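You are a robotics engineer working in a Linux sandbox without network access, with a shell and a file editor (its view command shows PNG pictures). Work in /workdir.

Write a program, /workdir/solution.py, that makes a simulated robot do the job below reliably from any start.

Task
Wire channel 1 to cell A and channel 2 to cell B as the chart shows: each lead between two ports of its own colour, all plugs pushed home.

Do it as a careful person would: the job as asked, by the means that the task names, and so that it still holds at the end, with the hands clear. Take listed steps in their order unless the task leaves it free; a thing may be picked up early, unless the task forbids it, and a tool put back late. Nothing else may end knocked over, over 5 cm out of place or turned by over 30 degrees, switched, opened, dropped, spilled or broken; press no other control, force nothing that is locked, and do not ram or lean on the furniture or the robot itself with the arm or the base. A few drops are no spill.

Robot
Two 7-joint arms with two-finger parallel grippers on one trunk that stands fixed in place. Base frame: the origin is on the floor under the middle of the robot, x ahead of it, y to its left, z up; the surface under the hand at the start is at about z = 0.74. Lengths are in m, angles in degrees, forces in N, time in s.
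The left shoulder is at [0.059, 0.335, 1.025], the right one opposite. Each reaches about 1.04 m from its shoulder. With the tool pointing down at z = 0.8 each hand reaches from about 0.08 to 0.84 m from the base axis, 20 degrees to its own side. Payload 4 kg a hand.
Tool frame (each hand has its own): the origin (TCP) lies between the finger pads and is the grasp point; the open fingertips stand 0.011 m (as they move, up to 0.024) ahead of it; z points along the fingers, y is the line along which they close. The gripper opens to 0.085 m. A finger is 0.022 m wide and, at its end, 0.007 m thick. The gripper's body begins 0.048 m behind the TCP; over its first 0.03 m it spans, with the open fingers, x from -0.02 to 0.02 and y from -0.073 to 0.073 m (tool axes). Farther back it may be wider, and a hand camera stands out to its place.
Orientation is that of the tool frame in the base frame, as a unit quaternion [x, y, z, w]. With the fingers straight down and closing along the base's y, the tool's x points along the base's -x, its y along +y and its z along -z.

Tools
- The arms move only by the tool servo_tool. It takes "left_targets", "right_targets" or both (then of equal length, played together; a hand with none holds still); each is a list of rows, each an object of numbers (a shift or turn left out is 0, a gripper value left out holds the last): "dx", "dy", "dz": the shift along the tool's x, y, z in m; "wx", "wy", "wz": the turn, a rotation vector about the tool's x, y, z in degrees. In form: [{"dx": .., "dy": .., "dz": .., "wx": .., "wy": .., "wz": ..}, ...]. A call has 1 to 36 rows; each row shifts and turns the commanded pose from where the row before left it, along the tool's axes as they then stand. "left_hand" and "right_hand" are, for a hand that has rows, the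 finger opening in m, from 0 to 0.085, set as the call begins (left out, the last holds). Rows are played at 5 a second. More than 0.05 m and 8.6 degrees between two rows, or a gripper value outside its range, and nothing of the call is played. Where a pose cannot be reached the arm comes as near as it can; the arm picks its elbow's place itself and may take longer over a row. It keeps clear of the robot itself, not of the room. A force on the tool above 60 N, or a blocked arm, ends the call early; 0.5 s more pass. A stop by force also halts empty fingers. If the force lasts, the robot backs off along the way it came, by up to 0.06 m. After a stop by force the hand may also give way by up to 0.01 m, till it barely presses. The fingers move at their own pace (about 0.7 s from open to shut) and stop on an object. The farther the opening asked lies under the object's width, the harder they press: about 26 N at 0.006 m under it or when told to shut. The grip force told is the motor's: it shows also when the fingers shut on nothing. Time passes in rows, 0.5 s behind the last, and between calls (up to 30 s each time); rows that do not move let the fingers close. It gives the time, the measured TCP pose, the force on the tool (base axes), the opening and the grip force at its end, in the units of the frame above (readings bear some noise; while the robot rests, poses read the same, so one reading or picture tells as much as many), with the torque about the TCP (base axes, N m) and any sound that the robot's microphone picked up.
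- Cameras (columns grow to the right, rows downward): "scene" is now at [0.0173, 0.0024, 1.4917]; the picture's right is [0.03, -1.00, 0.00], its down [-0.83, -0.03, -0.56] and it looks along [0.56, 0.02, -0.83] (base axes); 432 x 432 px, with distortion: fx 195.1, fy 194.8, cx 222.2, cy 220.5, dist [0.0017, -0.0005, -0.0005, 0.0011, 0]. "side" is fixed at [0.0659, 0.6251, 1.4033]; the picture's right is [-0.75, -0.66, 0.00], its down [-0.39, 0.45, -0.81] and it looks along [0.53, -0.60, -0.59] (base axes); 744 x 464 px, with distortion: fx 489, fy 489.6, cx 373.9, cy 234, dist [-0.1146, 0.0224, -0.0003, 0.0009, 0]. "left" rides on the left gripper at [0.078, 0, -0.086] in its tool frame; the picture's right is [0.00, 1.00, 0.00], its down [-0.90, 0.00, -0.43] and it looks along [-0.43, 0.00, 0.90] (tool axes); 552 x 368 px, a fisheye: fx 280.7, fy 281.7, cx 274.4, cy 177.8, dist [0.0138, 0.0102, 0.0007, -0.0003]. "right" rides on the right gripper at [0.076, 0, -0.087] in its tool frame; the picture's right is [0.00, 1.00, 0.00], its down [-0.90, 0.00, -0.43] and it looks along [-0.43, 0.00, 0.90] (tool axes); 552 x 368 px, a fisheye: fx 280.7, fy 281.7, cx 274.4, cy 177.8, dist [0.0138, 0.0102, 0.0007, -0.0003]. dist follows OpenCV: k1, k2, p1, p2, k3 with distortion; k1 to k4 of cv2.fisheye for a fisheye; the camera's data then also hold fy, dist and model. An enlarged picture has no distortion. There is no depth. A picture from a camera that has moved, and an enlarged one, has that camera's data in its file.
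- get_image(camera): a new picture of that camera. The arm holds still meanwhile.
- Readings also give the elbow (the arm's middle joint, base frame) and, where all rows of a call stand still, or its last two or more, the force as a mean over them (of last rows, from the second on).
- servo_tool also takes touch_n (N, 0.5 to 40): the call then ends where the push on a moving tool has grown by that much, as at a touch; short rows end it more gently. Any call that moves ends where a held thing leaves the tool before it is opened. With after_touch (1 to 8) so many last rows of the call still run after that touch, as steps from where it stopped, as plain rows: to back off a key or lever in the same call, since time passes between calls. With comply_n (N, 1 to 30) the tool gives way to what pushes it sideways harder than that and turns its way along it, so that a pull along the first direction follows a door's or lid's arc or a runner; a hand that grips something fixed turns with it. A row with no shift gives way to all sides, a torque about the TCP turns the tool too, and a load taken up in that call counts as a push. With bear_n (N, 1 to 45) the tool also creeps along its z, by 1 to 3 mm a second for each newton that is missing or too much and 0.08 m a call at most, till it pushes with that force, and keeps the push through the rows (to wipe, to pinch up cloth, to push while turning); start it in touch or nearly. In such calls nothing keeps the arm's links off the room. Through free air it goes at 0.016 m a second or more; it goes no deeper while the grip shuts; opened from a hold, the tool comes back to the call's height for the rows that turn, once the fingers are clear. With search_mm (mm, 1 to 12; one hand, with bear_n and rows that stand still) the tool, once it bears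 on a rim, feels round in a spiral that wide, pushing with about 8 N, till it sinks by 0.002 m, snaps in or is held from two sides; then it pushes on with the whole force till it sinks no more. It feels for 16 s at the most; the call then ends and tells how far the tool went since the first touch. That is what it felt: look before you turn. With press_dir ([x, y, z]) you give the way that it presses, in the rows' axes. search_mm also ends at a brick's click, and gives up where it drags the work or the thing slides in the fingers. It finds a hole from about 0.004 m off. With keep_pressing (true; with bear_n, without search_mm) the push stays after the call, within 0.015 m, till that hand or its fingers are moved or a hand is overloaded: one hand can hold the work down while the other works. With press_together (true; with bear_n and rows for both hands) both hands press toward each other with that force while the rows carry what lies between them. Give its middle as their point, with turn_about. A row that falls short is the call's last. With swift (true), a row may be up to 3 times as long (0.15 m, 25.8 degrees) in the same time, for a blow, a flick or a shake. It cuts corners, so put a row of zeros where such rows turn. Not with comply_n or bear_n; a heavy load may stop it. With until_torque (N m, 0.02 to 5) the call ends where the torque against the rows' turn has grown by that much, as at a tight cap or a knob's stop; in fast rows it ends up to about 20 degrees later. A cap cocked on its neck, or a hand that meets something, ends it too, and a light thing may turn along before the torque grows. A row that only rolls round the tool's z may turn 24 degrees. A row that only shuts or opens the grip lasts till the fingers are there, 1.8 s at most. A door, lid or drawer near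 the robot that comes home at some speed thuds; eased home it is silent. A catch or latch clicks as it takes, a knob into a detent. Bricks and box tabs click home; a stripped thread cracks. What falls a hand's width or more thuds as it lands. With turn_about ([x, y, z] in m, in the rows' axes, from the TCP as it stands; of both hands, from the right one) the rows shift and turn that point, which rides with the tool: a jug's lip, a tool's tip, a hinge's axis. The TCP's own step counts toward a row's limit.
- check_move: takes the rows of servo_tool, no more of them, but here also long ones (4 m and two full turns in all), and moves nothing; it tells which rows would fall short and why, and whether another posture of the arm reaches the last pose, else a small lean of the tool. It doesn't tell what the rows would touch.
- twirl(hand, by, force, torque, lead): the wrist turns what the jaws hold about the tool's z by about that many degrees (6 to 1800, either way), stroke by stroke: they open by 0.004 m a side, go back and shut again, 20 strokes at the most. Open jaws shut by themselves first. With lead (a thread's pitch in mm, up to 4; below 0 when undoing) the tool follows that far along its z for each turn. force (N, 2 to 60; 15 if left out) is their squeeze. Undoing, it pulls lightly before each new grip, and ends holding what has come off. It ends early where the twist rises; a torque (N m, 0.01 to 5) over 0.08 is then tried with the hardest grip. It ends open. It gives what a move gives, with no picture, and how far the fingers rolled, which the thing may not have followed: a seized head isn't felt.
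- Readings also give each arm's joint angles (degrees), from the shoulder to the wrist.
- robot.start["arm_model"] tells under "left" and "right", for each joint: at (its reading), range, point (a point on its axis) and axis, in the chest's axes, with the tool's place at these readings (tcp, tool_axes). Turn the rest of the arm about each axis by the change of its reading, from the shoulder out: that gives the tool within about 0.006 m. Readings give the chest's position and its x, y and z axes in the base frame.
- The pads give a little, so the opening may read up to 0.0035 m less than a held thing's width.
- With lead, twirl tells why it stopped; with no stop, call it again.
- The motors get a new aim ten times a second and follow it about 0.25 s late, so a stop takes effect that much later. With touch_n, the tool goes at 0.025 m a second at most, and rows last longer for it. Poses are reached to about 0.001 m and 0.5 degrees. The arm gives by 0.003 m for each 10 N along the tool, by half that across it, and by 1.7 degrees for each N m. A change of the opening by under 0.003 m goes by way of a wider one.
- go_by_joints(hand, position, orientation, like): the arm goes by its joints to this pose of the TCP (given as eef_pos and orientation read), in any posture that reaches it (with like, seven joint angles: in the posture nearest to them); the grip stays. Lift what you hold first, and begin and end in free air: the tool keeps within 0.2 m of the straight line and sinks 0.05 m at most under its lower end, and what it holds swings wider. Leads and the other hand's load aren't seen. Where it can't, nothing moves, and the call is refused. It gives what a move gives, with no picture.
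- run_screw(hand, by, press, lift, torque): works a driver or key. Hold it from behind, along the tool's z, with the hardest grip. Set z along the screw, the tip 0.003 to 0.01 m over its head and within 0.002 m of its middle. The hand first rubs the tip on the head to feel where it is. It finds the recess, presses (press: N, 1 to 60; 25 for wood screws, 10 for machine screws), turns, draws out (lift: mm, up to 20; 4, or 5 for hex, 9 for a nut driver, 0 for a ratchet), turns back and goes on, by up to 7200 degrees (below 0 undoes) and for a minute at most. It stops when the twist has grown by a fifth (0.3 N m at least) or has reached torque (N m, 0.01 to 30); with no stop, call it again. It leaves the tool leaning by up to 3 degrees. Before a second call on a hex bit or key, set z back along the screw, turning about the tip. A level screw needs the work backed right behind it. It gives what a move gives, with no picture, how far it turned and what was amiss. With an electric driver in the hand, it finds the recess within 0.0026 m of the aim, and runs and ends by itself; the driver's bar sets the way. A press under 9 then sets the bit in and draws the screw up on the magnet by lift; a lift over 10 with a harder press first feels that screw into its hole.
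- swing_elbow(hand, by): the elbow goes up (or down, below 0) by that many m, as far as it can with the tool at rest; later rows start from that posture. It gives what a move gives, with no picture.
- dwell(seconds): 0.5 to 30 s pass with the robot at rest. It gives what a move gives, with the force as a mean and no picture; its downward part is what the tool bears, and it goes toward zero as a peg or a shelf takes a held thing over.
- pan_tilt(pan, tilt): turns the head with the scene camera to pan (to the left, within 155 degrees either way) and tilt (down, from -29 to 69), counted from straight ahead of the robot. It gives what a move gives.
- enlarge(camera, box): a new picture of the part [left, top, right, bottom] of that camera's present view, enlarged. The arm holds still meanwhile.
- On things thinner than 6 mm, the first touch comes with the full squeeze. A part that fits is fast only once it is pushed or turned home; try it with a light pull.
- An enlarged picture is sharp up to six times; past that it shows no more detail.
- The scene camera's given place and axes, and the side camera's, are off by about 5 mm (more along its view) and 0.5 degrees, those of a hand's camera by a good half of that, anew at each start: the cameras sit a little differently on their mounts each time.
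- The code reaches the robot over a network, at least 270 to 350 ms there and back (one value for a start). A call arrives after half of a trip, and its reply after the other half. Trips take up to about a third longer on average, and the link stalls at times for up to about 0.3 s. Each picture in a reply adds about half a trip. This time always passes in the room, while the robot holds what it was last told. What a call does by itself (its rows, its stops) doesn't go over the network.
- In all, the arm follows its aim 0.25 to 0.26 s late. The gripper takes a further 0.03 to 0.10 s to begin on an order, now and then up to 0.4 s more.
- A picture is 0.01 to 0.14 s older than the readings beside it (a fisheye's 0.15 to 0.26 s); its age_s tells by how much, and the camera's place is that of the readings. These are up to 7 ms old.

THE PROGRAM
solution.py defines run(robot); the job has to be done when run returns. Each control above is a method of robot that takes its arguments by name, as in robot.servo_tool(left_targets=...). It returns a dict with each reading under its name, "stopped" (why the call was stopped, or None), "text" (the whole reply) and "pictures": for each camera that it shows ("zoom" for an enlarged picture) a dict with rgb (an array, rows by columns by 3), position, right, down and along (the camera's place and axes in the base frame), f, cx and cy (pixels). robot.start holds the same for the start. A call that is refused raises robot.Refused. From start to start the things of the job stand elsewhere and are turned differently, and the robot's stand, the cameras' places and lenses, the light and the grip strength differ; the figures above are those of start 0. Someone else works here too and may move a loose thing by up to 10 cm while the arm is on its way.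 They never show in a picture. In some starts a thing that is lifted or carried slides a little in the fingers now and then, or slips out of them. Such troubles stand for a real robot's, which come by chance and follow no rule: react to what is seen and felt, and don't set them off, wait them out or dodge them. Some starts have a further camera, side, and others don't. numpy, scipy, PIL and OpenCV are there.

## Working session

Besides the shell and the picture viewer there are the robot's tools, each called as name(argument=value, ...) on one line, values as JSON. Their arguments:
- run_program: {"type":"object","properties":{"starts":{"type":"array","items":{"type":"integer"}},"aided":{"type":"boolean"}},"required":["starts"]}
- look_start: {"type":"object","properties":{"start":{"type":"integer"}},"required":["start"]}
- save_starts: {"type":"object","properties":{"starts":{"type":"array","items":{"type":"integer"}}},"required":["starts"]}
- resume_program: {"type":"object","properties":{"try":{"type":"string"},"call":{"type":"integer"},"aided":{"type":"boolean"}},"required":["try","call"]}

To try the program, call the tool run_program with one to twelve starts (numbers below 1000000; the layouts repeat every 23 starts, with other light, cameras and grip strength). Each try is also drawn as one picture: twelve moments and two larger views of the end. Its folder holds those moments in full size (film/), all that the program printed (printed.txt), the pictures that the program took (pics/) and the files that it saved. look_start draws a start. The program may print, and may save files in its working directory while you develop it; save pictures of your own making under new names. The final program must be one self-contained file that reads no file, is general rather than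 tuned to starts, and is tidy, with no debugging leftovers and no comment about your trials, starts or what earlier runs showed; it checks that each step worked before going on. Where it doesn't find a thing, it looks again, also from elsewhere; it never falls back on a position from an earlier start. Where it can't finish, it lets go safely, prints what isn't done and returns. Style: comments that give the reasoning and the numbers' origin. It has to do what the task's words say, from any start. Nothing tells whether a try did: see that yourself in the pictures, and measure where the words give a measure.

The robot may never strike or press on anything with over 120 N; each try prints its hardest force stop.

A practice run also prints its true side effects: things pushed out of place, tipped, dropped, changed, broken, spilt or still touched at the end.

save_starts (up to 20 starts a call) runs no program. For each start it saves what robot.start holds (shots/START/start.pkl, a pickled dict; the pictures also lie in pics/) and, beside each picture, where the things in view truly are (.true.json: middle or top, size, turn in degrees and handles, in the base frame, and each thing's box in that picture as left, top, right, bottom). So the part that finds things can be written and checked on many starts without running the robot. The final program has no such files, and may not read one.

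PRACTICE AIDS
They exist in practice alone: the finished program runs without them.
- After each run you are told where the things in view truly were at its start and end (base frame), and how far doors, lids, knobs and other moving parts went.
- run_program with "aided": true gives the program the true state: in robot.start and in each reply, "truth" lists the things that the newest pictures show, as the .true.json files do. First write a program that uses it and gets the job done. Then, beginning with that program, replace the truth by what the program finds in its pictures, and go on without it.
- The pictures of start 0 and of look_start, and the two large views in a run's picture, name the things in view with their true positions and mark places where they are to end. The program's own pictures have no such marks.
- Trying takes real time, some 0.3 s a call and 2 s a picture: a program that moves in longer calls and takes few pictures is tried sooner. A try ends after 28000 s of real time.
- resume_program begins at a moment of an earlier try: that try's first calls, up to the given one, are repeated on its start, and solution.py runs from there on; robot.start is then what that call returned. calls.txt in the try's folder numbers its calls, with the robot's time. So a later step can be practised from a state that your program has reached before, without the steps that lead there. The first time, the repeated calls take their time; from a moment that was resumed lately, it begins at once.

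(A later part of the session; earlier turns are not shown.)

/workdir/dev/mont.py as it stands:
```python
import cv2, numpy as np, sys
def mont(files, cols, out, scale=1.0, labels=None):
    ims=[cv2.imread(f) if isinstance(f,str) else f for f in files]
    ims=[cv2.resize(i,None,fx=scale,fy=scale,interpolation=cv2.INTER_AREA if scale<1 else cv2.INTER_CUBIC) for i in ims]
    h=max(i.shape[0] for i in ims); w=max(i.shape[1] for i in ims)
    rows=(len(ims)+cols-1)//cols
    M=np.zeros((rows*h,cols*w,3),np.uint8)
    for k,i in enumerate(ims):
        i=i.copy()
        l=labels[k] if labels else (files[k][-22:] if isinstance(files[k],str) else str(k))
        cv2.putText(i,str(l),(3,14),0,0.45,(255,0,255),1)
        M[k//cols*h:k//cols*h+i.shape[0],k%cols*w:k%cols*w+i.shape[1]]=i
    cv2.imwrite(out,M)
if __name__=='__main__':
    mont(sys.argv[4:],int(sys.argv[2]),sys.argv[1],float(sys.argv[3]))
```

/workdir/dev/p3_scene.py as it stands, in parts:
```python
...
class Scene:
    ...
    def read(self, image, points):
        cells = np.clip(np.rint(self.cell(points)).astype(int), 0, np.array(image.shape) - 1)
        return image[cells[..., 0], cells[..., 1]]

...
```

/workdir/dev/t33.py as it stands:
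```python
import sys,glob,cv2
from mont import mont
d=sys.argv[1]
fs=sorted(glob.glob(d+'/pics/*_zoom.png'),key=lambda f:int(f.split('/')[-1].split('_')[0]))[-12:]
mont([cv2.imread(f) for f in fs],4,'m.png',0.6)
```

View /workdir/dev/m.png

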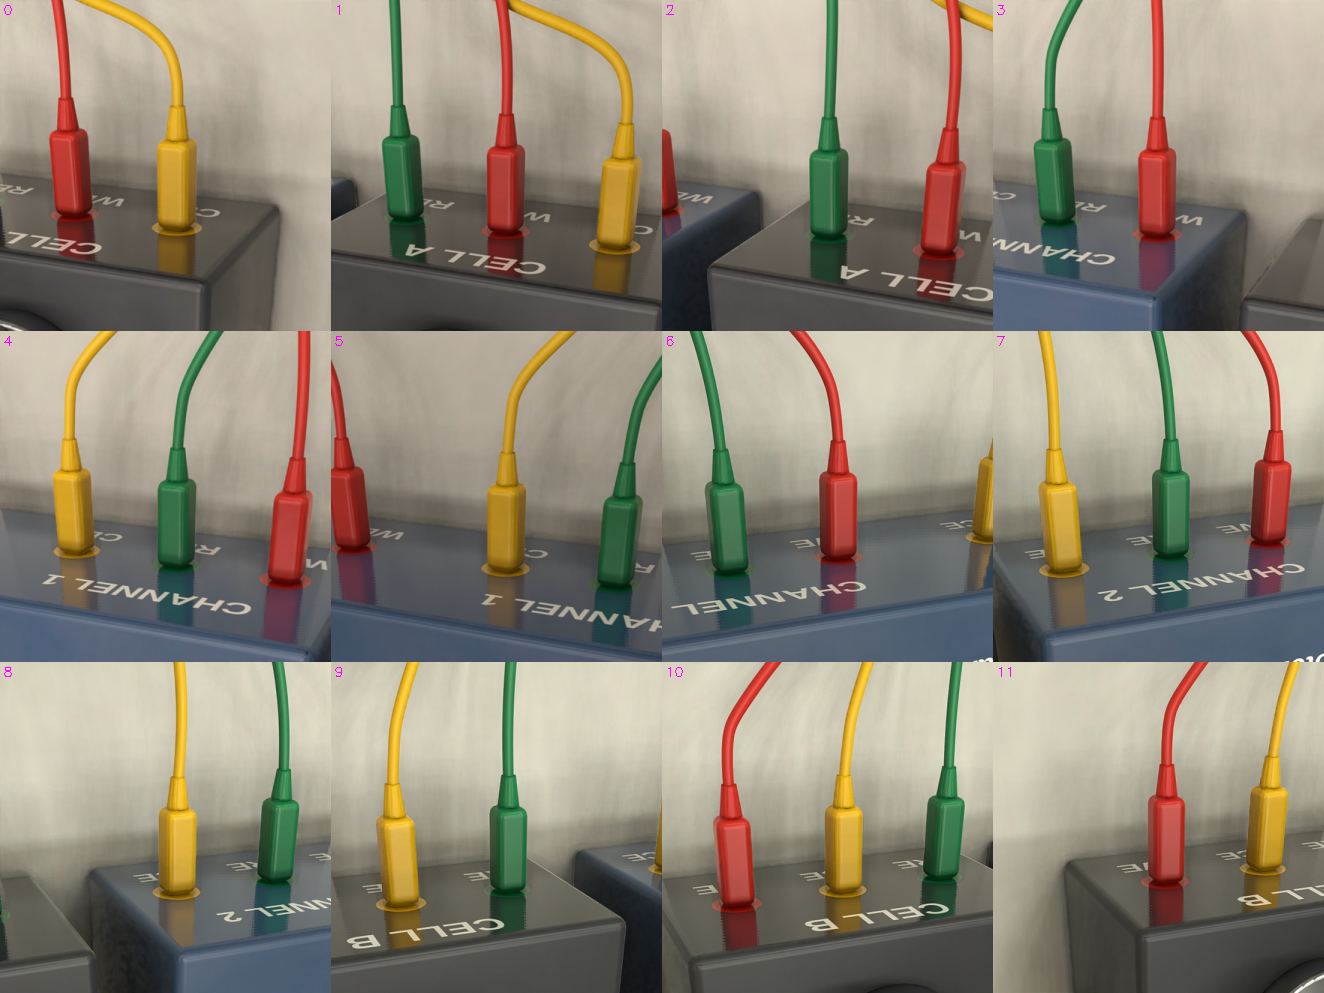

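View /workdir/runs/022_start20712/film.png

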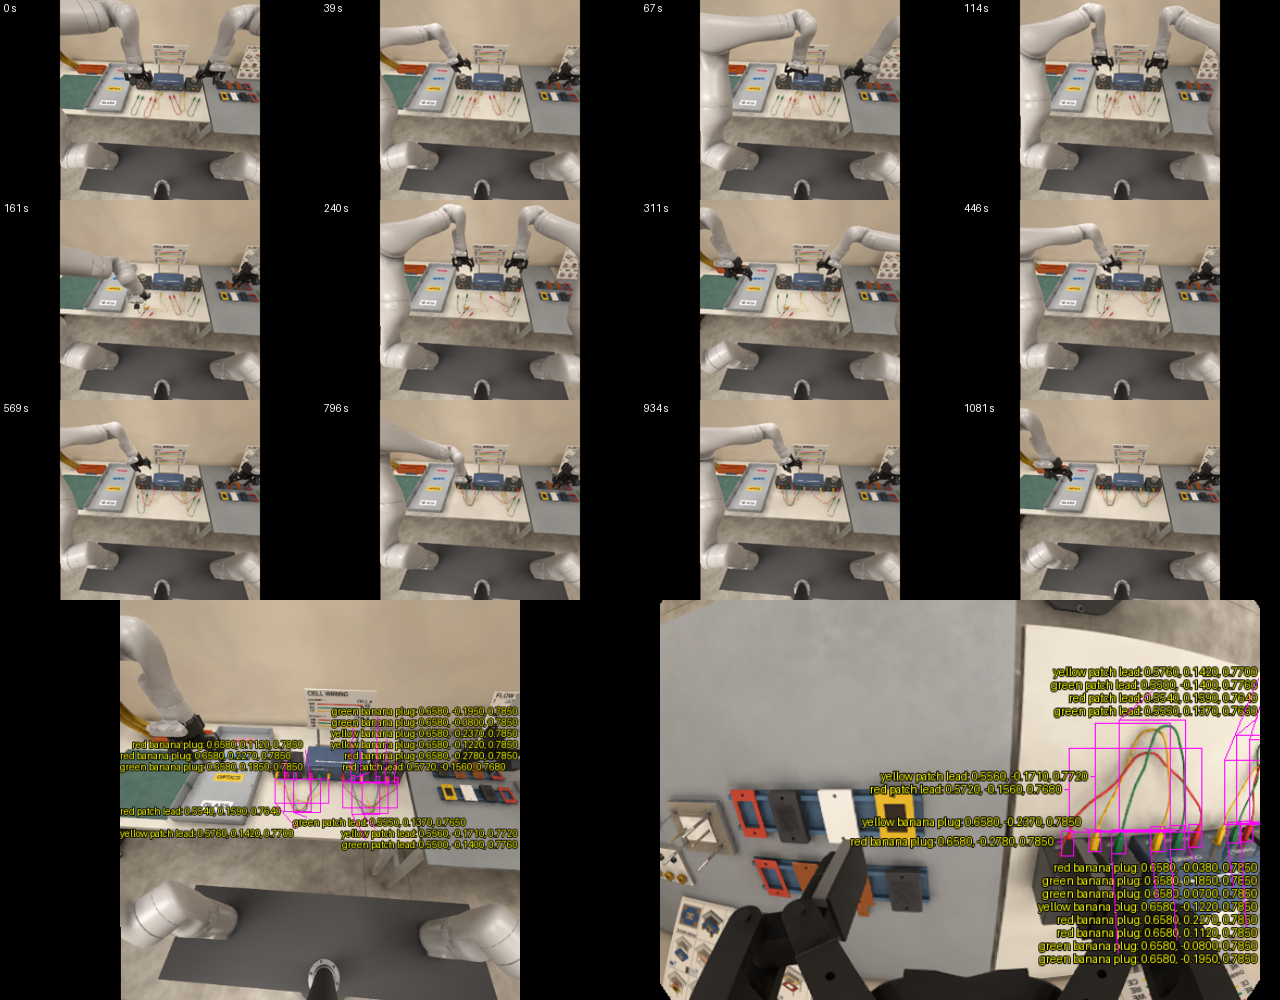

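```bash
cd /workdir/dev && cat > t34.py <<'E'
import sys,glob,cv2,json,numpy as np
from mont import mont
ims=[];ends=[]
for d in sorted(glob.glob('../runs/%s_start*'%sys.argv[1])):
    fs=sorted(glob.glob(d+'/pics/*_zoom.png'),key=lambda f:int(f.split('/')[-1].split('_')[0]))[-12:]
    # the left six pictures: keep those with yellow in the middle
    n=0
    for f in fs[:6]:
        im=cv2.imread(f);h,w=im.shape[:2]
        hsv=cv2.cvtColor(im[int(h*.45):int(h*.65),int(w*.49):int(w*.57)],cv2.COLOR_BGR2HSV)
        m=(hsv[...,1]>110)
        if m.sum()>50 and 15<np.median(hsv[...,0][m])<35:
            c=im[int(h*.25):int(h*.85),int(w*.33):int(w*.73)].copy()
            cv2.putText(c,d[-5:],(40,20),0,0.6,(255,0,0),2)
            ims.append(c);n+=1
    print(d,n,open(d+'/printed.txt').read().count('Trying'))
mont(ims,8,'m.png',0.8)
E
python3 t34.py 022
```

```text
../runs/022_start20700 2 8
../runs/022_start20702 2 0
../runs/022_start20704 2 0
../runs/022_start20706 2 3
../runs/022_start20708 2 1
../runs/022_start20710 2 0
../runs/022_start20712 2 2
../runs/022_start20714 2 0
../runs/022_start20716 2 1
../runs/022_start20718 2 1
../runs/022_start20719 2 0
../runs/022_start20721 2 0
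```

View /workdir/dev/m.png

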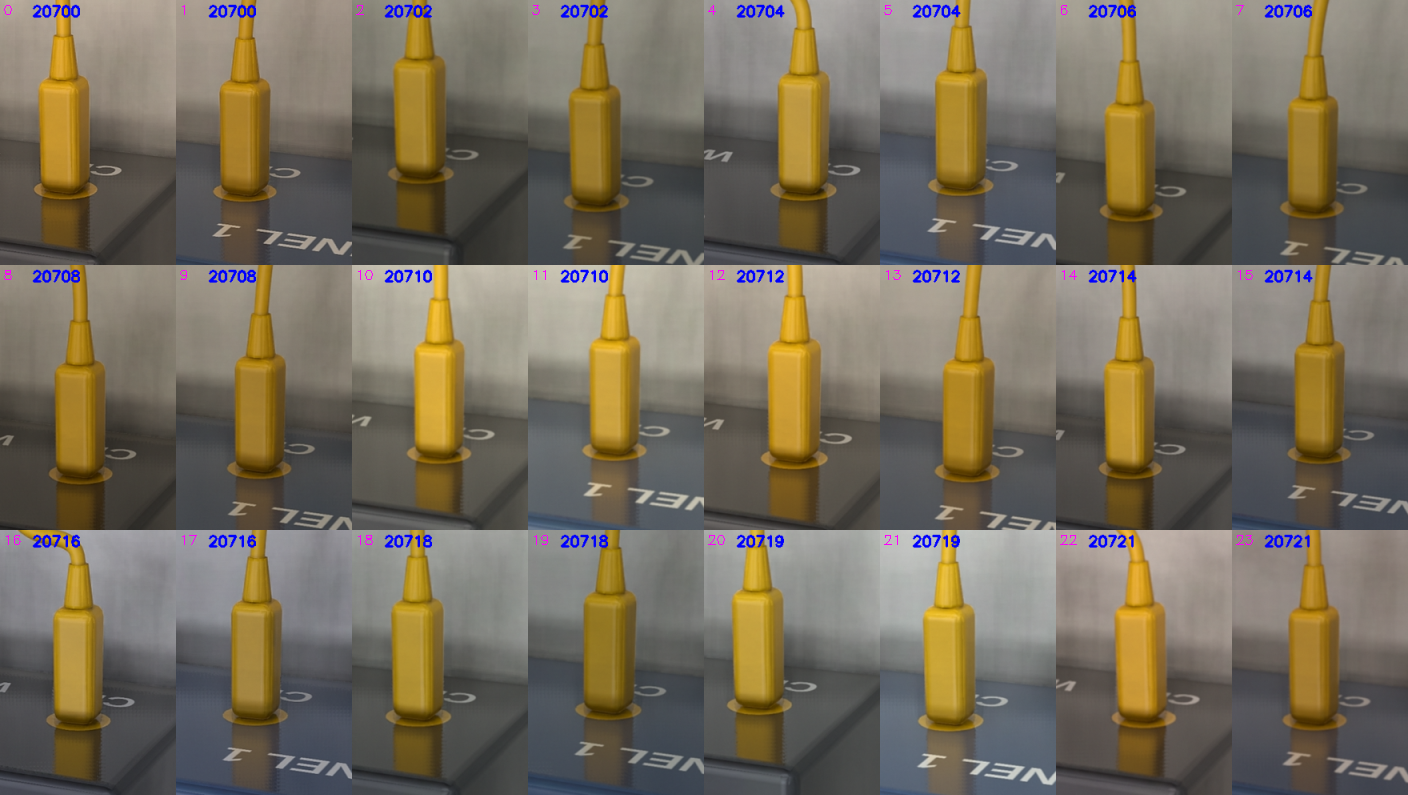

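run_program(starts=[23001,23003,23005,23007,23009,23011,23013,23015,23017,23019,23020,23022])

```text
start 23001: the program ran to its end; ended at 1018 s after 523 calls; force stops 0; side effects: none; picture: runs/023_start23001/film.png
truly, at the start (base frame, m): red patch lead middle [0.507, 0.007, 0.743]; red banana plug middle [0.614, -0.027, 0.746], turned -119.0 degrees; red banana plug middle [0.594, -0.064, 0.746], turned -119.0 degrees; green patch lead middle [0.528, 0.298, 0.743]; green banana plug middle [0.639, 0.315, 0.746], turned -92.0 degrees; green banana plug middle [0.637, 0.273, 0.746], turned -92.0 degrees; yellow patch lead middle [0.456, -0.157, 0.743]; yellow banana plug middle [0.56, -0.113, 0.746], turned -78.0 degrees; yellow banana plug middle [0.569, -0.154, 0.746], turned -78.0 degrees; red patch lead middle [0.499, 0.186, 0.743]; red banana plug middle [0.611, 0.19, 0.746], turned -94.0 degrees; red banana plug middle [0.605, 0.151, 0.746], turned -101.0 degrees; green patch lead middle [0.515, -0.277, 0.743]; green banana plug middle [0.627, -0.272, 0.746], turned -98.0 degrees; green banana plug middle [0.621, -0.314, 0.746], turned -98.0 degrees; yellow patch lead middle [0.527, 0.118, 0.743]
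truly, at the end (base frame, m): red patch lead middle [0.573, -0.152, 0.77]; red banana plug middle [0.658, -0.038, 0.785], turned -90.0 degrees; red banana plug middle [0.658, -0.279, 0.785], turned -91.0 degrees; green patch lead middle [0.552, 0.128, 0.767]; green banana plug middle [0.658, 0.185, 0.785], turned -90.0 degrees; green banana plug middle [0.658, 0.07, 0.785], turned -90.0 degrees; yellow patch lead middle [0.557, -0.168, 0.76]; yellow banana plug middle [0.658, -0.122, 0.785], turned -90.0 degrees; yellow banana plug middle [0.658, -0.237, 0.785], turned -90.0 degrees; red patch lead middle [0.554, 0.163, 0.762]; red banana plug middle [0.658, 0.227, 0.785], turned -90.0 degrees; red banana plug middle [0.658, 0.112, 0.785], turned -90.0 degrees; green patch lead middle [0.555, -0.15, 0.765]; green banana plug middle [0.658, -0.08, 0.785], turned -90.0 degrees; green banana plug middle [0.658, -0.195, 0.785], turned -90.0 degrees; yellow patch lead middle [0.572, 0.148, 0.768]
Trying again, as another cable runs between the fingers.
Trying again, as the fingers did not close on the cable.
Trying again, as the fingers met something on the way down.
All twelve plugs are home.

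start 23003: the program ran to its end; ended at 939 s after 446 calls; force stops 0; side effects: none; picture: runs/023_start23003/film.png
truly, at the start (base frame, m): red patch lead middle [0.396, -0.02, 0.743]; red banana plug middle [0.506, 0.006, 0.746], turned -85.0 degrees; red banana plug middle [0.507, -0.037, 0.746], turned -88.0 degrees; green patch lead middle [0.411, 0.286, 0.743]; green banana plug middle [0.52, 0.316, 0.746], turned -86.0 degrees; green banana plug middle [0.523, 0.274, 0.746], turned -86.0 degrees; yellow patch lead middle [0.386, -0.123, 0.743]; yellow banana plug middle [0.493, -0.086, 0.746], turned -82.0 degrees; yellow banana plug middle [0.499, -0.128, 0.746], turned -82.0 degrees; red patch lead middle [0.456, 0.166, 0.743]; red banana plug middle [0.558, 0.213, 0.746], turned -76.0 degrees; red banana plug middle [0.569, 0.172, 0.746], turned -76.0 degrees; green patch lead middle [0.478, -0.261, 0.743]; green banana plug middle [0.583, -0.22, 0.746], turned -80.0 degrees; green banana plug middle [0.591, -0.262, 0.746], turned -80.0 degrees; yellow patch lead middle [0.422, 0.009, 0.744]
truly, at the end (base frame, m): red patch lead middle [0.548, -0.08, 0.778]; red banana plug middle [0.608, 0.013, 0.785], turned -92.0 degrees; red banana plug middle [0.608, -0.228, 0.785], turned -91.0 degrees; green patch lead middle [0.504, 0.191, 0.767]; green banana plug middle [0.608, 0.235, 0.785], turned -90.0 degrees; green banana plug middle [0.608, 0.12, 0.785], turned -90.0 degrees; yellow patch lead middle [0.505, -0.135, 0.764]; yellow banana plug middle [0.608, -0.072, 0.785], turned -90.0 degrees; yellow banana plug middle [0.608, -0.187, 0.785], turned -90.0 degrees; red patch lead middle [0.503, 0.211, 0.765];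 red banana plug middle [0.608, 0.277, 0.785], turned -90.0 degrees; red banana plug middle [0.608, 0.162, 0.785], turned -90.0 degrees; green patch lead middle [0.503, -0.088, 0.764]; green banana plug middle [0.608, -0.03, 0.785], turned -90.0 degrees; green banana plug middle [0.609, -0.145, 0.785], turned -90.0 degrees; yellow patch lead middle [0.559, 0.163, 0.786]
Trying again, as held like this the plug cannot be pushed home.
All twelve plugs are home.

start 23005: the program ran to its end; ended at 804 s after 402 calls; force stops 0; side effects: none; picture: runs/023_start23005/film.png
truly, at the start (base frame, m): red patch lead middle [0.417, -0.079, 0.743]; red banana plug middle [0.525, -0.047, 0.746], turned -84.0 degrees; red banana plug middle [0.529, -0.089, 0.746], turned -84.0 degrees; green patch lead middle [0.414, 0.244, 0.743]; green banana plug middle [0.52, 0.282, 0.746], turned -81.0 degrees; green banana plug middle [0.526, 0.24, 0.746], turned -81.0 degrees; yellow patch lead middle [0.468, -0.136, 0.743]; yellow banana plug middle [0.579, -0.12, 0.746], turned -92.0 degrees; yellow banana plug middle [0.578, -0.162, 0.746], turned -92.0 degrees; red patch lead middle [0.431, 0.107, 0.743]; red banana plug middle [0.535, 0.149, 0.746], turned -79.0 degrees; red banana plug middle [0.543, 0.108, 0.746], turned -79.0 degrees; green patch lead middle [0.355, -0.222, 0.742]; green banana plug middle [0.463, -0.19, 0.746], turned -84.0 degrees; green banana plug middle [0.467, -0.232, 0.746], turned -84.0 degrees; yellow patch lead middle [0.455, 0.036, 0.743]
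truly, at the end (base frame, m): red patch lead middle [0.52, -0.16, 0.771]; red banana plug middle [0.608, -0.038, 0.785], turned -90.0 degrees; red banana plug middle [0.609, -0.279, 0.785], turned -90.0 degrees; green patch lead middle [0.502, 0.136, 0.77]; green banana plug middle [0.608, 0.185, 0.785], turned -90.0 degrees; green banana plug middle [0.608, 0.07, 0.785], turned -90.0 degrees; yellow patch lead middle [0.506, -0.17, 0.764]; yellow banana plug middle [0.608, -0.122, 0.785], turned -90.0 degrees; yellow banana plug middle [0.608, -0.237, 0.785], turned -90.0 degrees; red patch lead middle [0.505, 0.155, 0.766]; red banana plug middle [0.608, 0.227, 0.785], turned -90.0 degrees; red banana plug middle [0.608, 0.112, 0.785], turned -90.0 degrees; green patch lead middle [0.503, -0.149, 0.77]; green banana plug middle [0.608, -0.08, 0.785], turned -90.0 degrees; green banana plug middle [0.608, -0.195, 0.785], turned -90.0 degrees; yellow patch lead middle [0.521, 0.152, 0.772]
All twelve plugs are home.

start 23007: the program ran to its end; ended at 1148 s after 579 calls; force stops 0; side effects: none; picture: runs/023_start23007/film.png
truly, at the start (base frame, m): red patch lead middle [0.57, -0.017, 0.743]; red banana plug middle [0.676, 0.021, 0.746], turned -81.0 degrees; red banana plug middle [0.683, -0.02, 0.746], turned -81.0 degrees; green patch lead middle [0.577, 0.222, 0.743]; green banana plug middle [0.655, 0.303, 0.746], turned -58.0 degrees; green banana plug middle [0.679, 0.268, 0.746], turned -55.0 degrees; yellow patch lead middle [0.517, -0.121, 0.743]; yellow banana plug middle [0.615, -0.065, 0.746], turned -69.0 degrees; yellow banana plug middle [0.627, -0.106, 0.746], turned -74.0 degrees; red patch lead middle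 [0.525, 0.211, 0.745]; red banana plug middle [0.631, 0.209, 0.748], turned -104.0 degrees; red banana plug middle [0.635, 0.173, 0.746], turned -104.0 degrees; green patch lead middle [0.52, -0.202, 0.743]; green banana plug middle [0.62, -0.151, 0.746], turned -72.0 degrees; green banana plug middle [0.632, -0.189, 0.746], turned -77.0 degrees; yellow patch lead middle [0.532, 0.114, 0.743]
truly, at the end (base frame, m): red patch lead middle [0.621, -0.113, 0.773]; red banana plug middle [0.708, 0.012, 0.785], turned -90.0 degrees; red banana plug middle [0.708, -0.229, 0.785], turned -90.0 degrees; green patch lead middle [0.604, 0.188, 0.766]; green banana plug middle [0.708, 0.235, 0.785], turned -90.0 degrees; green banana plug middle [0.708, 0.12, 0.785], turned -90.0 degrees; yellow patch lead middle [0.604, -0.12, 0.765]; yellow banana plug middle [0.708, -0.072, 0.785], turned -90.0 degrees; yellow banana plug middle [0.708, -0.187, 0.785], turned -90.0 degrees; red patch lead middle [0.604, 0.208, 0.761]; red banana plug middle [0.708, 0.277, 0.785], turned -89.0 degrees; red banana plug middle [0.708, 0.162, 0.785], turned -90.0 degrees; green patch lead middle [0.605, -0.101, 0.763]; green banana plug middle [0.708, -0.03, 0.785], turned -90.0 degrees; green banana plug middle [0.708, -0.145, 0.785], turned -90.0 degrees; yellow patch lead middle [0.624, 0.192, 0.771]
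Trying again, as the pin did not find its hole.
Trying again, as the fingers met something on the way down.
All twelve plugs are home.

start 23009: the program ran to its end; ended at 1282 s after 633 calls; force stops 0; side effects: none; picture: runs/023_start23009/film.png
truly, at the start (base frame, m): red patch lead middle [0.516, -0.006, 0.743]; red banana plug middle [0.621, 0.036, 0.746], turned -79.0 degrees; red banana plug middle [0.629, -0.005, 0.746], turned -79.0 degrees; green patch lead middle [0.509, 0.283, 0.743]; green banana plug middle [0.617, 0.317, 0.746], turned -83.0 degrees; green banana plug middle [0.622, 0.275, 0.746], turned -83.0 degrees; yellow patch lead middle [0.526, -0.141, 0.743]; yellow banana plug middle [0.615, -0.074, 0.746], turned -63.0 degrees; yellow banana plug middle [0.636, -0.112, 0.746], turned -65.0 degrees; red patch lead middle [0.427, 0.185, 0.743]; red banana plug middle [0.539, 0.203, 0.746], turned -92.0 degrees; red banana plug middle [0.537, 0.161, 0.746], turned -92.0 degrees; green patch lead middle [0.486, -0.165, 0.745]; green banana plug middle [0.599, -0.157, 0.746], turned -96.0 degrees; green banana plug middle [0.591, -0.215, 0.746], turned -106.0 degrees; yellow patch lead middle [0.515, 0.099, 0.743]
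truly, at the end (base frame, m): red patch lead middle [0.572, -0.108, 0.77]; red banana plug middle [0.658, 0.012, 0.785], turned -90.0 degrees; red banana plug middle [0.658, -0.229, 0.785], turned -90.0 degrees; green patch lead middle [0.556, 0.196, 0.767]; green banana plug middle [0.658, 0.235, 0.785], turned -90.0 degrees; green banana plug middle [0.658, 0.12, 0.785], turned -90.0 degrees; yellow patch lead middle [0.556, -0.113, 0.765]; yellow banana plug middle [0.658, -0.072, 0.785], turned -90.0 degrees; yellow banana plug middle [0.659, -0.187, 0.785], turned -90.0 degrees; red patch lead middle [0.563, 0.204, 0.764]; red banana plug middle [0.658, 0.277, 0.785], turned -90.0 degrees; red banana plug middle [0.658, 0.162, 0.785], turned -90.0 degrees; green patch lead middle [0.553, -0.095, 0.765]; green banana plug middle [0.658, -0.03, 0.785], turned -90.0 degrees; green banana plug middle [0.658, -0.145, 0.785], turned -90.0 degrees; yellow patch lead middle [0.571, 0.198, 0.77]
Trying again, as another cable runs between the fingers.
Trying again, as another cable runs between the fingers.
Trying again, as another cable runs between the fingers.
Trying again, as the fingers met something on the way in.
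Trying again, as the fingers met something on the way in.
Trying again, as another cable runs between the fingers.
Trying again, as another cable runs between the fingers.
Trying again, as another cable runs between the fingers.
Trying again, as another cable runs between the fingers.
All twelve plugs are home.

start 23011: the program ran to its end; ended at 1045 s after 479 calls; force stops 0; side effects: none; picture: runs/023_start23011/film.png
truly, at the start (base frame, m): red patch lead middle [0.463, -0.033, 0.747]; red banana plug middle [0.574, -0.017, 0.746], turned -97.0 degrees; red banana plug middle [0.569, -0.059, 0.746], turned -97.0 degrees; green patch lead middle [0.407, 0.258, 0.743]; green banana plug middle [0.519, 0.276, 0.746], turned -92.0 degrees; green banana plug middle [0.517, 0.234, 0.746], turned -92.0 degrees; yellow patch lead middle [0.378, -0.062, 0.743]; yellow banana plug middle [0.49, -0.057, 0.746], turned -98.0 degrees; yellow banana plug middle [0.484, -0.098, 0.746], turned -98.0 degrees; red patch lead middle [0.42, 0.086, 0.745]; red banana plug middle [0.508, 0.148, 0.746], turned -68.0 degrees; red banana plug middle [0.524, 0.131, 0.746], turned -58.0 degrees; green patch lead middle [0.36, -0.191, 0.742]; green banana plug middle [0.472, -0.198, 0.746], turned -105.0 degrees; green banana plug middle [0.462, -0.239, 0.746], turned -105.0 degrees; yellow patch lead middle [0.429, 0.056, 0.743]
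truly, at the end (base frame, m): red patch lead middle [0.521, -0.152, 0.771]; red banana plug middle [0.608, -0.038, 0.785], turned -89.0 degrees; red banana plug middle [0.608, -0.279, 0.785], turned -91.0 degrees; green patch lead middle [0.507, 0.131, 0.765]; green banana plug middle [0.608, 0.185, 0.785], turned -90.0 degrees; green banana plug middle [0.608, 0.07, 0.785], turned -90.0 degrees; yellow patch lead middle [0.504, -0.169, 0.765]; yellow banana plug middle [0.608, -0.122, 0.785], turned -90.0 degrees; yellow banana plug middle [0.608, -0.237, 0.785], turned -90.0 degrees; red patch lead middle [0.507, 0.157, 0.761]; red banana plug middle [0.608, 0.227, 0.785], turned -90.0 degrees; red banana plug middle [0.608, 0.112, 0.785], turned -90.0 degrees; green patch lead middle [0.505, -0.148, 0.763]; green banana plug middle [0.608, -0.08, 0.785], turned -90.0 degrees; green banana plug middle [0.608, -0.195, 0.785], turned -90.0 degrees; yellow patch lead middle [0.521, 0.148, 0.769]
Trying again, as the pin did not find its hole.
Trying again, as the fingers met something on the way in.
All twelve plugs are home.

start 23013: the program ran to its end; ended at 1107 s after 508 calls; force stops 0; side effects: none; picture: runs/023_start23013/film.png
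truly, at the start (base frame, m): red patch lead middle [0.487, 0.06, 0.745]; red banana plug middle [0.592, 0.107, 0.746], turned -80.0 degrees; red banana plug middle [0.601, 0.036, 0.746], turned -89.0 degrees; green patch lead middle [0.521, 0.394, 0.743]; green banana plug middle [0.633, 0.38, 0.746], turned -108.0 degrees; green banana plug middle [0.62, 0.34, 0.746], turned -108.0 degrees; yellow patch lead middle [0.523, 0.039, 0.743]; yellow banana plug middle [0.624, -0.009, 0.746], turned -128.0 degrees; yellow banana plug middle [0.6, -0.043, 0.746], turned -123.0 degrees; red patch lead middle [0.397, 0.174, 0.742]; red banana plug middle [0.51, 0.184, 0.746], turned -96.0 degrees; red banana plug middle [0.505, 0.143, 0.746], turned -96.0 degrees; green patch lead middle [0.441, -0.146, 0.743]; green banana plug middle [0.55, -0.117, 0.746], turned -86.0 degrees; green banana plug middle [0.553, -0.159, 0.746], turned -86.0 degrees; yellow patch lead middle [0.521, 0.249, 0.743]
truly, at the end (base frame, m): red patch lead middle [0.569, -0.056, 0.773]; red banana plug middle [0.658, 0.062, 0.785], turned -90.0 degrees; red banana plug middle [0.658, -0.179, 0.785], turned -90.0 degrees; green patch lead middle [0.553, 0.226, 0.764]; green banana plug middle [0.658, 0.285, 0.785], turned -90.0 degrees; green banana plug middle [0.658, 0.17, 0.785], turned -90.0 degrees; yellow patch lead middle [0.56, -0.054, 0.768]; yellow banana plug middle [0.658, -0.022, 0.785], turned -90.0 degrees; yellow banana plug middle [0.658, -0.137, 0.785], turned -90.0 degrees; red patch lead middle [0.564, 0.235, 0.764]; red banana plug middle [0.658, 0.327, 0.785], turned -89.0 degrees; red banana plug middle [0.658, 0.212, 0.785], turned -90.0 degrees; green patch lead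 middle [0.552, -0.044, 0.772]; green banana plug middle [0.658, 0.02, 0.785], turned -90.0 degrees; green banana plug middle [0.658, -0.095, 0.785], turned -90.0 degrees; yellow patch lead middle [0.575, 0.24, 0.77]
All twelve plugs are home.

start 23015: the program ran to its end; ended at 1271 s after 628 calls; force stops 0; side effects: none; picture: runs/023_start23015/film.png
truly, at the start (base frame, m): red patch lead middle [0.498, -0.022, 0.743]; red banana plug middle [0.61, -0.012, 0.746], turned -96.0 degrees; red banana plug middle [0.606, -0.054, 0.746], turned -96.0 degrees; green patch lead middle [0.526, 0.293, 0.743]; green banana plug middle [0.633, 0.258, 0.746], turned -119.0 degrees; green banana plug middle [0.613, 0.221, 0.746], turned -119.0 degrees; yellow patch lead middle [0.591, -0.165, 0.745]; yellow banana plug middle [0.692, -0.118, 0.746], turned -75.0 degrees; yellow banana plug middle [0.703, -0.158, 0.746], turned -75.0 degrees; red patch lead middle [0.56, 0.152, 0.743]; red banana plug middle [0.673, 0.156, 0.746], turned -99.0 degrees; red banana plug middle [0.667, 0.114, 0.746], turned -99.0 degrees; green patch lead middle [0.464, -0.169, 0.742]; green banana plug middle [0.575, -0.149, 0.746], turned -91.0 degrees; green banana plug middle [0.574, -0.191, 0.746], turned -91.0 degrees; yellow patch lead middle [0.573, 0.017, 0.743]
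truly, at the end (base frame, m): red patch lead middle [0.62, -0.159, 0.773]; red banana plug middle [0.708, -0.038, 0.785], turned -90.0 degrees; red banana plug middle [0.708, -0.279, 0.785], turned -90.0 degrees; green patch lead middle [0.605, 0.14, 0.762]; green banana plug middle [0.708, 0.185, 0.785], turned -90.0 degrees; green banana plug middle [0.708, 0.07, 0.785], turned -91.0 degrees; yellow patch lead middle [0.603, -0.181, 0.764]; yellow banana plug middle [0.708, -0.122, 0.785], turned -90.0 degrees; yellow banana plug middle [0.708, -0.237, 0.785], turned -90.0 degrees; red patch lead middle [0.603, 0.165, 0.765]; red banana plug middle [0.708, 0.227, 0.785], turned -90.0 degrees; red banana plug middle [0.708, 0.112, 0.785], turned -90.0 degrees; green patch lead middle [0.603, -0.138, 0.764]; green banana plug middle [0.708, -0.08, 0.785], turned -90.0 degrees; green banana plug middle [0.708, -0.195, 0.785], turned -90.0 degrees; yellow patch lead middle [0.631, 0.142, 0.779]
Trying again, as the fingers did not close on the plug alone.
Trying again, as the fingers did not close on the plug.
Trying again, as the fingers did not close on the plug.
Trying again, as the fingers did not close on the cable.
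Trying again, as the fingers did not close on the cable.
All twelve plugs are home.

start 23017: the program ran to its end; ended at 859 s after 435 calls; force stops 0; side effects: none; picture: runs/023_start23017/film.png
truly, at the start (base frame, m): red patch lead middle [0.526, -0.12, 0.743]; red banana plug middle [0.636, -0.141, 0.746], turned -112.0 degrees; red banana plug middle [0.62, -0.18, 0.746], turned -112.0 degrees; green patch lead middle [0.52, 0.112, 0.743]; green banana plug middle [0.631, 0.142, 0.746], turned -81.0 degrees; green banana plug middle [0.629, 0.103, 0.746], turned -82.0 degrees; yellow patch lead middle [0.48, -0.25, 0.743]; yellow banana plug middle [0.589, -0.223, 0.746], turned -87.0 degrees; yellow banana plug middle [0.592, -0.265, 0.746], turned -87.0 degrees; red patch lead middle [0.508, 0.056, 0.743]; red banana plug middle [0.614, 0.045, 0.746], turned -111.0 degrees; red banana plug middle [0.613, 0.005, 0.746], turned -106.0 degrees; green patch lead middle [0.511, -0.41, 0.743]; green banana plug middle [0.606, -0.349, 0.746], turned -68.0 degrees; green banana plug middle [0.621, -0.389, 0.746], turned -68.0 degrees; yellow patch lead middle [0.479, -0.038, 0.743]
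truly, at the end (base frame, m): red patch lead middle [0.571, -0.256, 0.769]; red banana plug middle [0.658, -0.138, 0.785], turned -90.0 degrees; red banana plug middle [0.659, -0.379, 0.785], turned -90.0 degrees; green patch lead middle [0.554, 0.036, 0.763]; green banana plug middle [0.658, 0.085, 0.785], turned -90.0 degrees; green banana plug middle [0.658, -0.03, 0.785], turned -91.0 degrees; yellow patch lead middle [0.555, -0.283, 0.76]; yellow banana plug middle [0.658, -0.222, 0.785], turned -89.0 degrees; yellow banana plug middle [0.659, -0.337, 0.785], turned -90.0 degrees; red patch lead middle [0.553, 0.071, 0.762]; red banana plug middle [0.658, 0.127, 0.785], turned -90.0 degrees; red banana plug middle [0.658, 0.012, 0.785], turned -90.0 degrees; green patch lead middle [0.556, -0.229, 0.764]; green banana plug middle [0.658, -0.18, 0.785], turned -90.0 degrees; green banana plug middle [0.659, -0.295, 0.785], turned -90.0 degrees; yellow patch lead middle [0.572, 0.047, 0.768]
Trying again, as the fingers met something on the way in.
All twelve plugs are home.

start 23019: the program ran to its end; ended at 1056 s after 522 calls; force stops 0; side effects: none; picture: runs/023_start23019/film.png
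truly, at the start (base frame, m): red patch lead middle [0.438, 0.082, 0.743]; red banana plug middle [0.559, 0.058, 0.746], turned -107.0 degrees; red banana plug middle [0.516, 0.017, 0.746], turned -109.0 degrees; green patch lead middle [0.458, 0.343, 0.743]; green banana plug middle [0.563, 0.384, 0.746], turned -80.0 degrees; green banana plug middle [0.57, 0.343, 0.746], turned -80.0 degrees; yellow patch lead middle [0.525, -0.031, 0.743]; yellow banana plug middle [0.636, -0.013, 0.746], turned -92.0 degrees; yellow banana plug middle [0.635, -0.055, 0.746], turned -92.0 degrees; red patch lead middle [0.452, 0.179, 0.744]; red banana plug middle [0.542, 0.251, 0.746], turned -60.0 degrees; red banana plug middle [0.556, 0.212, 0.746], turned -62.0 degrees; green patch lead middle [0.483, -0.217, 0.743]; green banana plug middle [0.575, -0.151, 0.746], turned -65.0 degrees; green banana plug middle [0.592, -0.189, 0.746], turned -65.0 degrees; yellow patch lead middle [0.441, 0.117, 0.744]
truly, at the end (base frame, m): red patch lead middle [0.591, -0.032, 0.774]; red banana plug middle [0.658, 0.062, 0.785], turned -90.0 degrees; red banana plug middle [0.658, -0.179, 0.785], turned -90.0 degrees; green patch lead middle [0.594, 0.171, 0.776]; green banana plug middle [0.658, 0.285, 0.785], turned -89.0 degrees; green banana plug middle [0.658, 0.169, 0.785], turned -89.0 degrees; yellow patch lead middle [0.557, -0.065, 0.763]; yellow banana plug middle [0.658, -0.022, 0.785], turned -90.0 degrees; yellow banana plug middle [0.658, -0.137, 0.785], turned -90.0 degrees; red patch lead middle [0.553, 0.269, 0.765]; red banana plug middle [0.658, 0.327, 0.785], turned -90.0 degrees; red banana plug middle [0.658, 0.212, 0.785], turned -90.0 degrees; green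 patch lead middle [0.553, -0.043, 0.766]; green banana plug middle [0.658, 0.02, 0.785], turned -90.0 degrees; green banana plug middle [0.658, -0.095, 0.785], turned -90.0 degrees; yellow patch lead middle [0.573, 0.248, 0.762]
Trying again, as another cable runs between the fingers.
Trying again, as another cable runs between the fingers.
Trying again, as another cable runs between the fingers.
Trying again, as another cable runs between the fingers.
Trying again, as the lead is caught.
All twelve plugs are home.

start 23020: the program ran to its end; ended at 1009 s after 499 calls; force stops 0; side effects: none; picture: runs/023_start23020/film.png
truly, at the start (base frame, m): red patch lead middle [0.391, -0.03, 0.744]; red banana plug middle [0.502, -0.043, 0.75], turned -111.0 degrees; red banana plug middle [0.493, -0.074, 0.746], turned -101.0 degrees; green patch lead middle [0.481, 0.287, 0.743]; green banana plug middle [0.591, 0.263, 0.746], turned -113.0 degrees; green banana plug middle [0.575, 0.225, 0.746], turned -113.0 degrees; yellow patch lead middle [0.472, -0.06, 0.743]; yellow banana plug middle [0.583, -0.055, 0.746], turned -93.0 degrees; yellow banana plug middle [0.58, -0.096, 0.746], turned -99.0 degrees; red patch lead middle [0.402, 0.161, 0.743]; red banana plug middle [0.513, 0.141, 0.746], turned -111.0 degrees; red banana plug middle [0.497, 0.101, 0.746], turned -111.0 degrees; green patch lead middle [0.435, -0.212, 0.743]; green banana plug middle [0.547, -0.226, 0.746], turned -108.0 degrees; green banana plug middle [0.533, -0.266, 0.746], turned -108.0 degrees; yellow patch lead middle [0.477, 0.014, 0.744]
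truly, at the end (base frame, m): red patch lead middle [0.521, -0.165, 0.772]; red banana plug middle [0.608, -0.038, 0.785], turned -90.0 degrees; red banana plug middle [0.608, -0.279, 0.785], turned -90.0 degrees; green patch lead middle [0.502, 0.129, 0.765]; green banana plug middle [0.608, 0.185, 0.785], turned -90.0 degrees; green banana plug middle [0.608, 0.07, 0.785], turned -90.0 degrees; yellow patch lead middle [0.504, -0.168, 0.766]; yellow banana plug middle [0.608, -0.122, 0.785], turned -90.0 degrees; yellow banana plug middle [0.608, -0.237, 0.785], turned -90.0 degrees; red patch lead middle [0.506, 0.158, 0.763]; red banana plug middle [0.608, 0.227, 0.785], turned -90.0 degrees; red banana plug middle [0.608, 0.112, 0.785], turned -90.0 degrees; green patch lead middle [0.506, -0.146, 0.765]; green banana plug middle [0.608, -0.08, 0.785], turned -90.0 degrees; green banana plug middle [0.608, -0.195, 0.785], turned -90.0 degrees; yellow patch lead middle [0.52, 0.149, 0.773]
Trying again, as the lead is caught.
Trying again, as the fingers met something on the way in.
All twelve plugs are home.

start 23022: the program ran to its end; ended at 931 s after 470 calls; force stops 0; side effects: none; picture: runs/023_start23022/film.png
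truly, at the start (base frame, m): red patch lead middle [0.479, 0.027, 0.743]; red banana plug middle [0.591, 0.009, 0.746], turned -111.0 degrees; red banana plug middle [0.576, -0.031, 0.746], turned -111.0 degrees; green patch lead middle [0.411, 0.296, 0.742]; green banana plug middle [0.524, 0.287, 0.746], turned -105.0 degrees; green banana plug middle [0.512, 0.246, 0.746], turned -105.0 degrees; yellow patch lead middle [0.45, -0.077, 0.743]; yellow banana plug middle [0.562, -0.089, 0.746], turned -106.0 degrees; yellow banana plug middle [0.55, -0.129, 0.746], turned -106.0 degrees; red patch lead middle [0.507, 0.213, 0.743]; red banana plug middle [0.609, 0.266, 0.746], turned -83.0 degrees; red banana plug middle [0.614, 0.224, 0.746], turned -83.0 degrees; green patch lead middle [0.469, -0.162, 0.743]; green banana plug middle [0.58, -0.185, 0.746], turned -113.0 degrees; green banana plug middle [0.564, -0.224, 0.746], turned -113.0 degrees; yellow patch lead middle [0.52, 0.09, 0.743]
truly, at the end (base frame, m): red patch lead middle [0.571, -0.107, 0.771]; red banana plug middle [0.658, 0.012, 0.785], turned -90.0 degrees; red banana plug middle [0.659, -0.229, 0.785], turned -90.0 degrees; green patch lead middle [0.555, 0.185, 0.765]; green banana plug middle [0.658, 0.235, 0.785], turned -90.0 degrees; green banana plug middle [0.658, 0.12, 0.785], turned -90.0 degrees; yellow patch lead middle [0.554, -0.125, 0.763]; yellow banana plug middle [0.658, -0.072, 0.785], turned -90.0 degrees; yellow banana plug middle [0.659, -0.187, 0.785], turned -90.0 degrees; red patch lead middle [0.555, 0.213, 0.761]; red banana plug middle [0.658, 0.277, 0.785], turned -90.0 degrees; red banana plug middle [0.658, 0.162, 0.785], turned -90.0 degrees; green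 patch lead middle [0.552, -0.086, 0.768]; green banana plug middle [0.658, -0.03, 0.785], turned -90.0 degrees; green banana plug middle [0.658, -0.145, 0.785], turned -90.0 degrees; yellow patch lead middle [0.571, 0.198, 0.769]
Trying again, as the fingers met something on the way in.
Trying again, as the fingers met something on the way down.
Trying again, as the plug fell out of its port.
All twelve plugs are home.
```

View /workdir/runs/022_start20721/film.png

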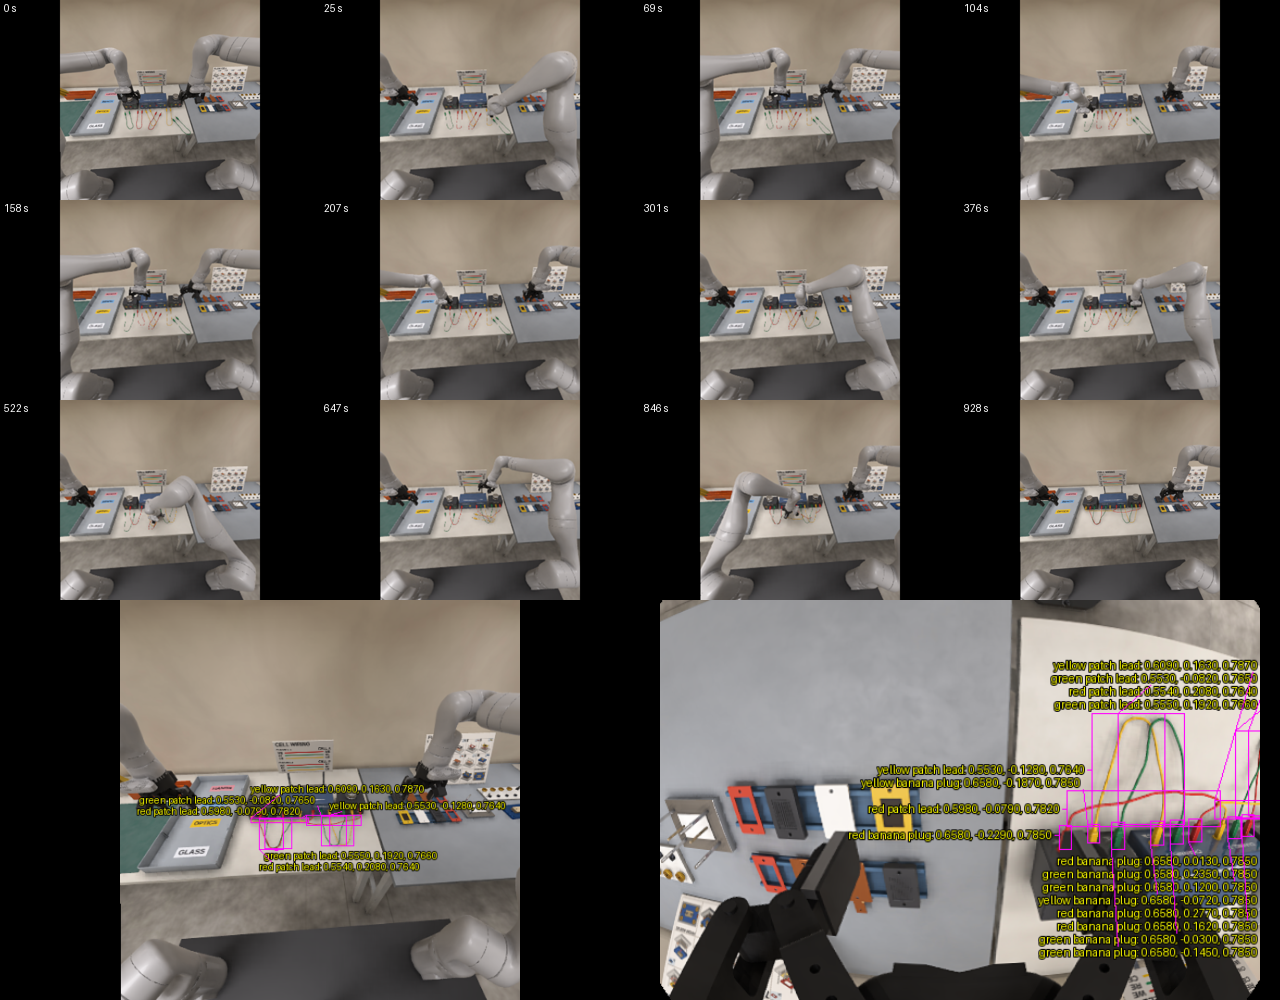

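```bash
cd /workdir/dev && python3 t34.py 023 && cp m.png m023.png && python3 t33.py ../runs/022_start20721 && cp m.png m20721.png && python3 t33.py ../runs/023_start23003 && cp m.png m23003.png; md5sum ../solution.py ../runs/02[23]_*/solution.py | cut -c1-32 | sort | uniq -c; cat ../runs/02[23]_*/printed.txt | sort | uniq -c | sort -rn
```

```text
../runs/023_start23001 2 3
../runs/023_start23003 2 1
../runs/023_start23005 2 0
../runs/023_start23007 2 2
../runs/023_start23009 2 9
../runs/023_start23011 2 2
../runs/023_start23013 2 0
../runs/023_start23015 2 5
../runs/023_start23017 2 1
../runs/023_start23019 2 5
../runs/023_start23020 2 2
../runs/023_start23022 2 3
     25 b535590242582194d2b63d79493a0bcd
     24 All twelve plugs are home.
     19 Trying again, as another cable runs between the fingers.
      9 Trying again, as the fingers met something on the way in.
      3 Trying again, as the lead is caught.
      3 Trying again, as the fingers met something on the way down.
      3 Trying again, as the fingers did not close on the cable.
      2 Trying again, as the pin did not find its hole.
      2 Trying again, as the fingers hold something else than the plug.
      2 Trying again, as the fingers did not close on the plug.
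      2 Trying again, as the fingers did not close on the plug alone.
      1 Trying again, as the plug slipped out on the way.
      1 Trying again, as the plug lies the other way round.
      1 Trying again, as the plug fell out of its port.
      1 Trying again, as held like this the plug cannot be pushed home.
```

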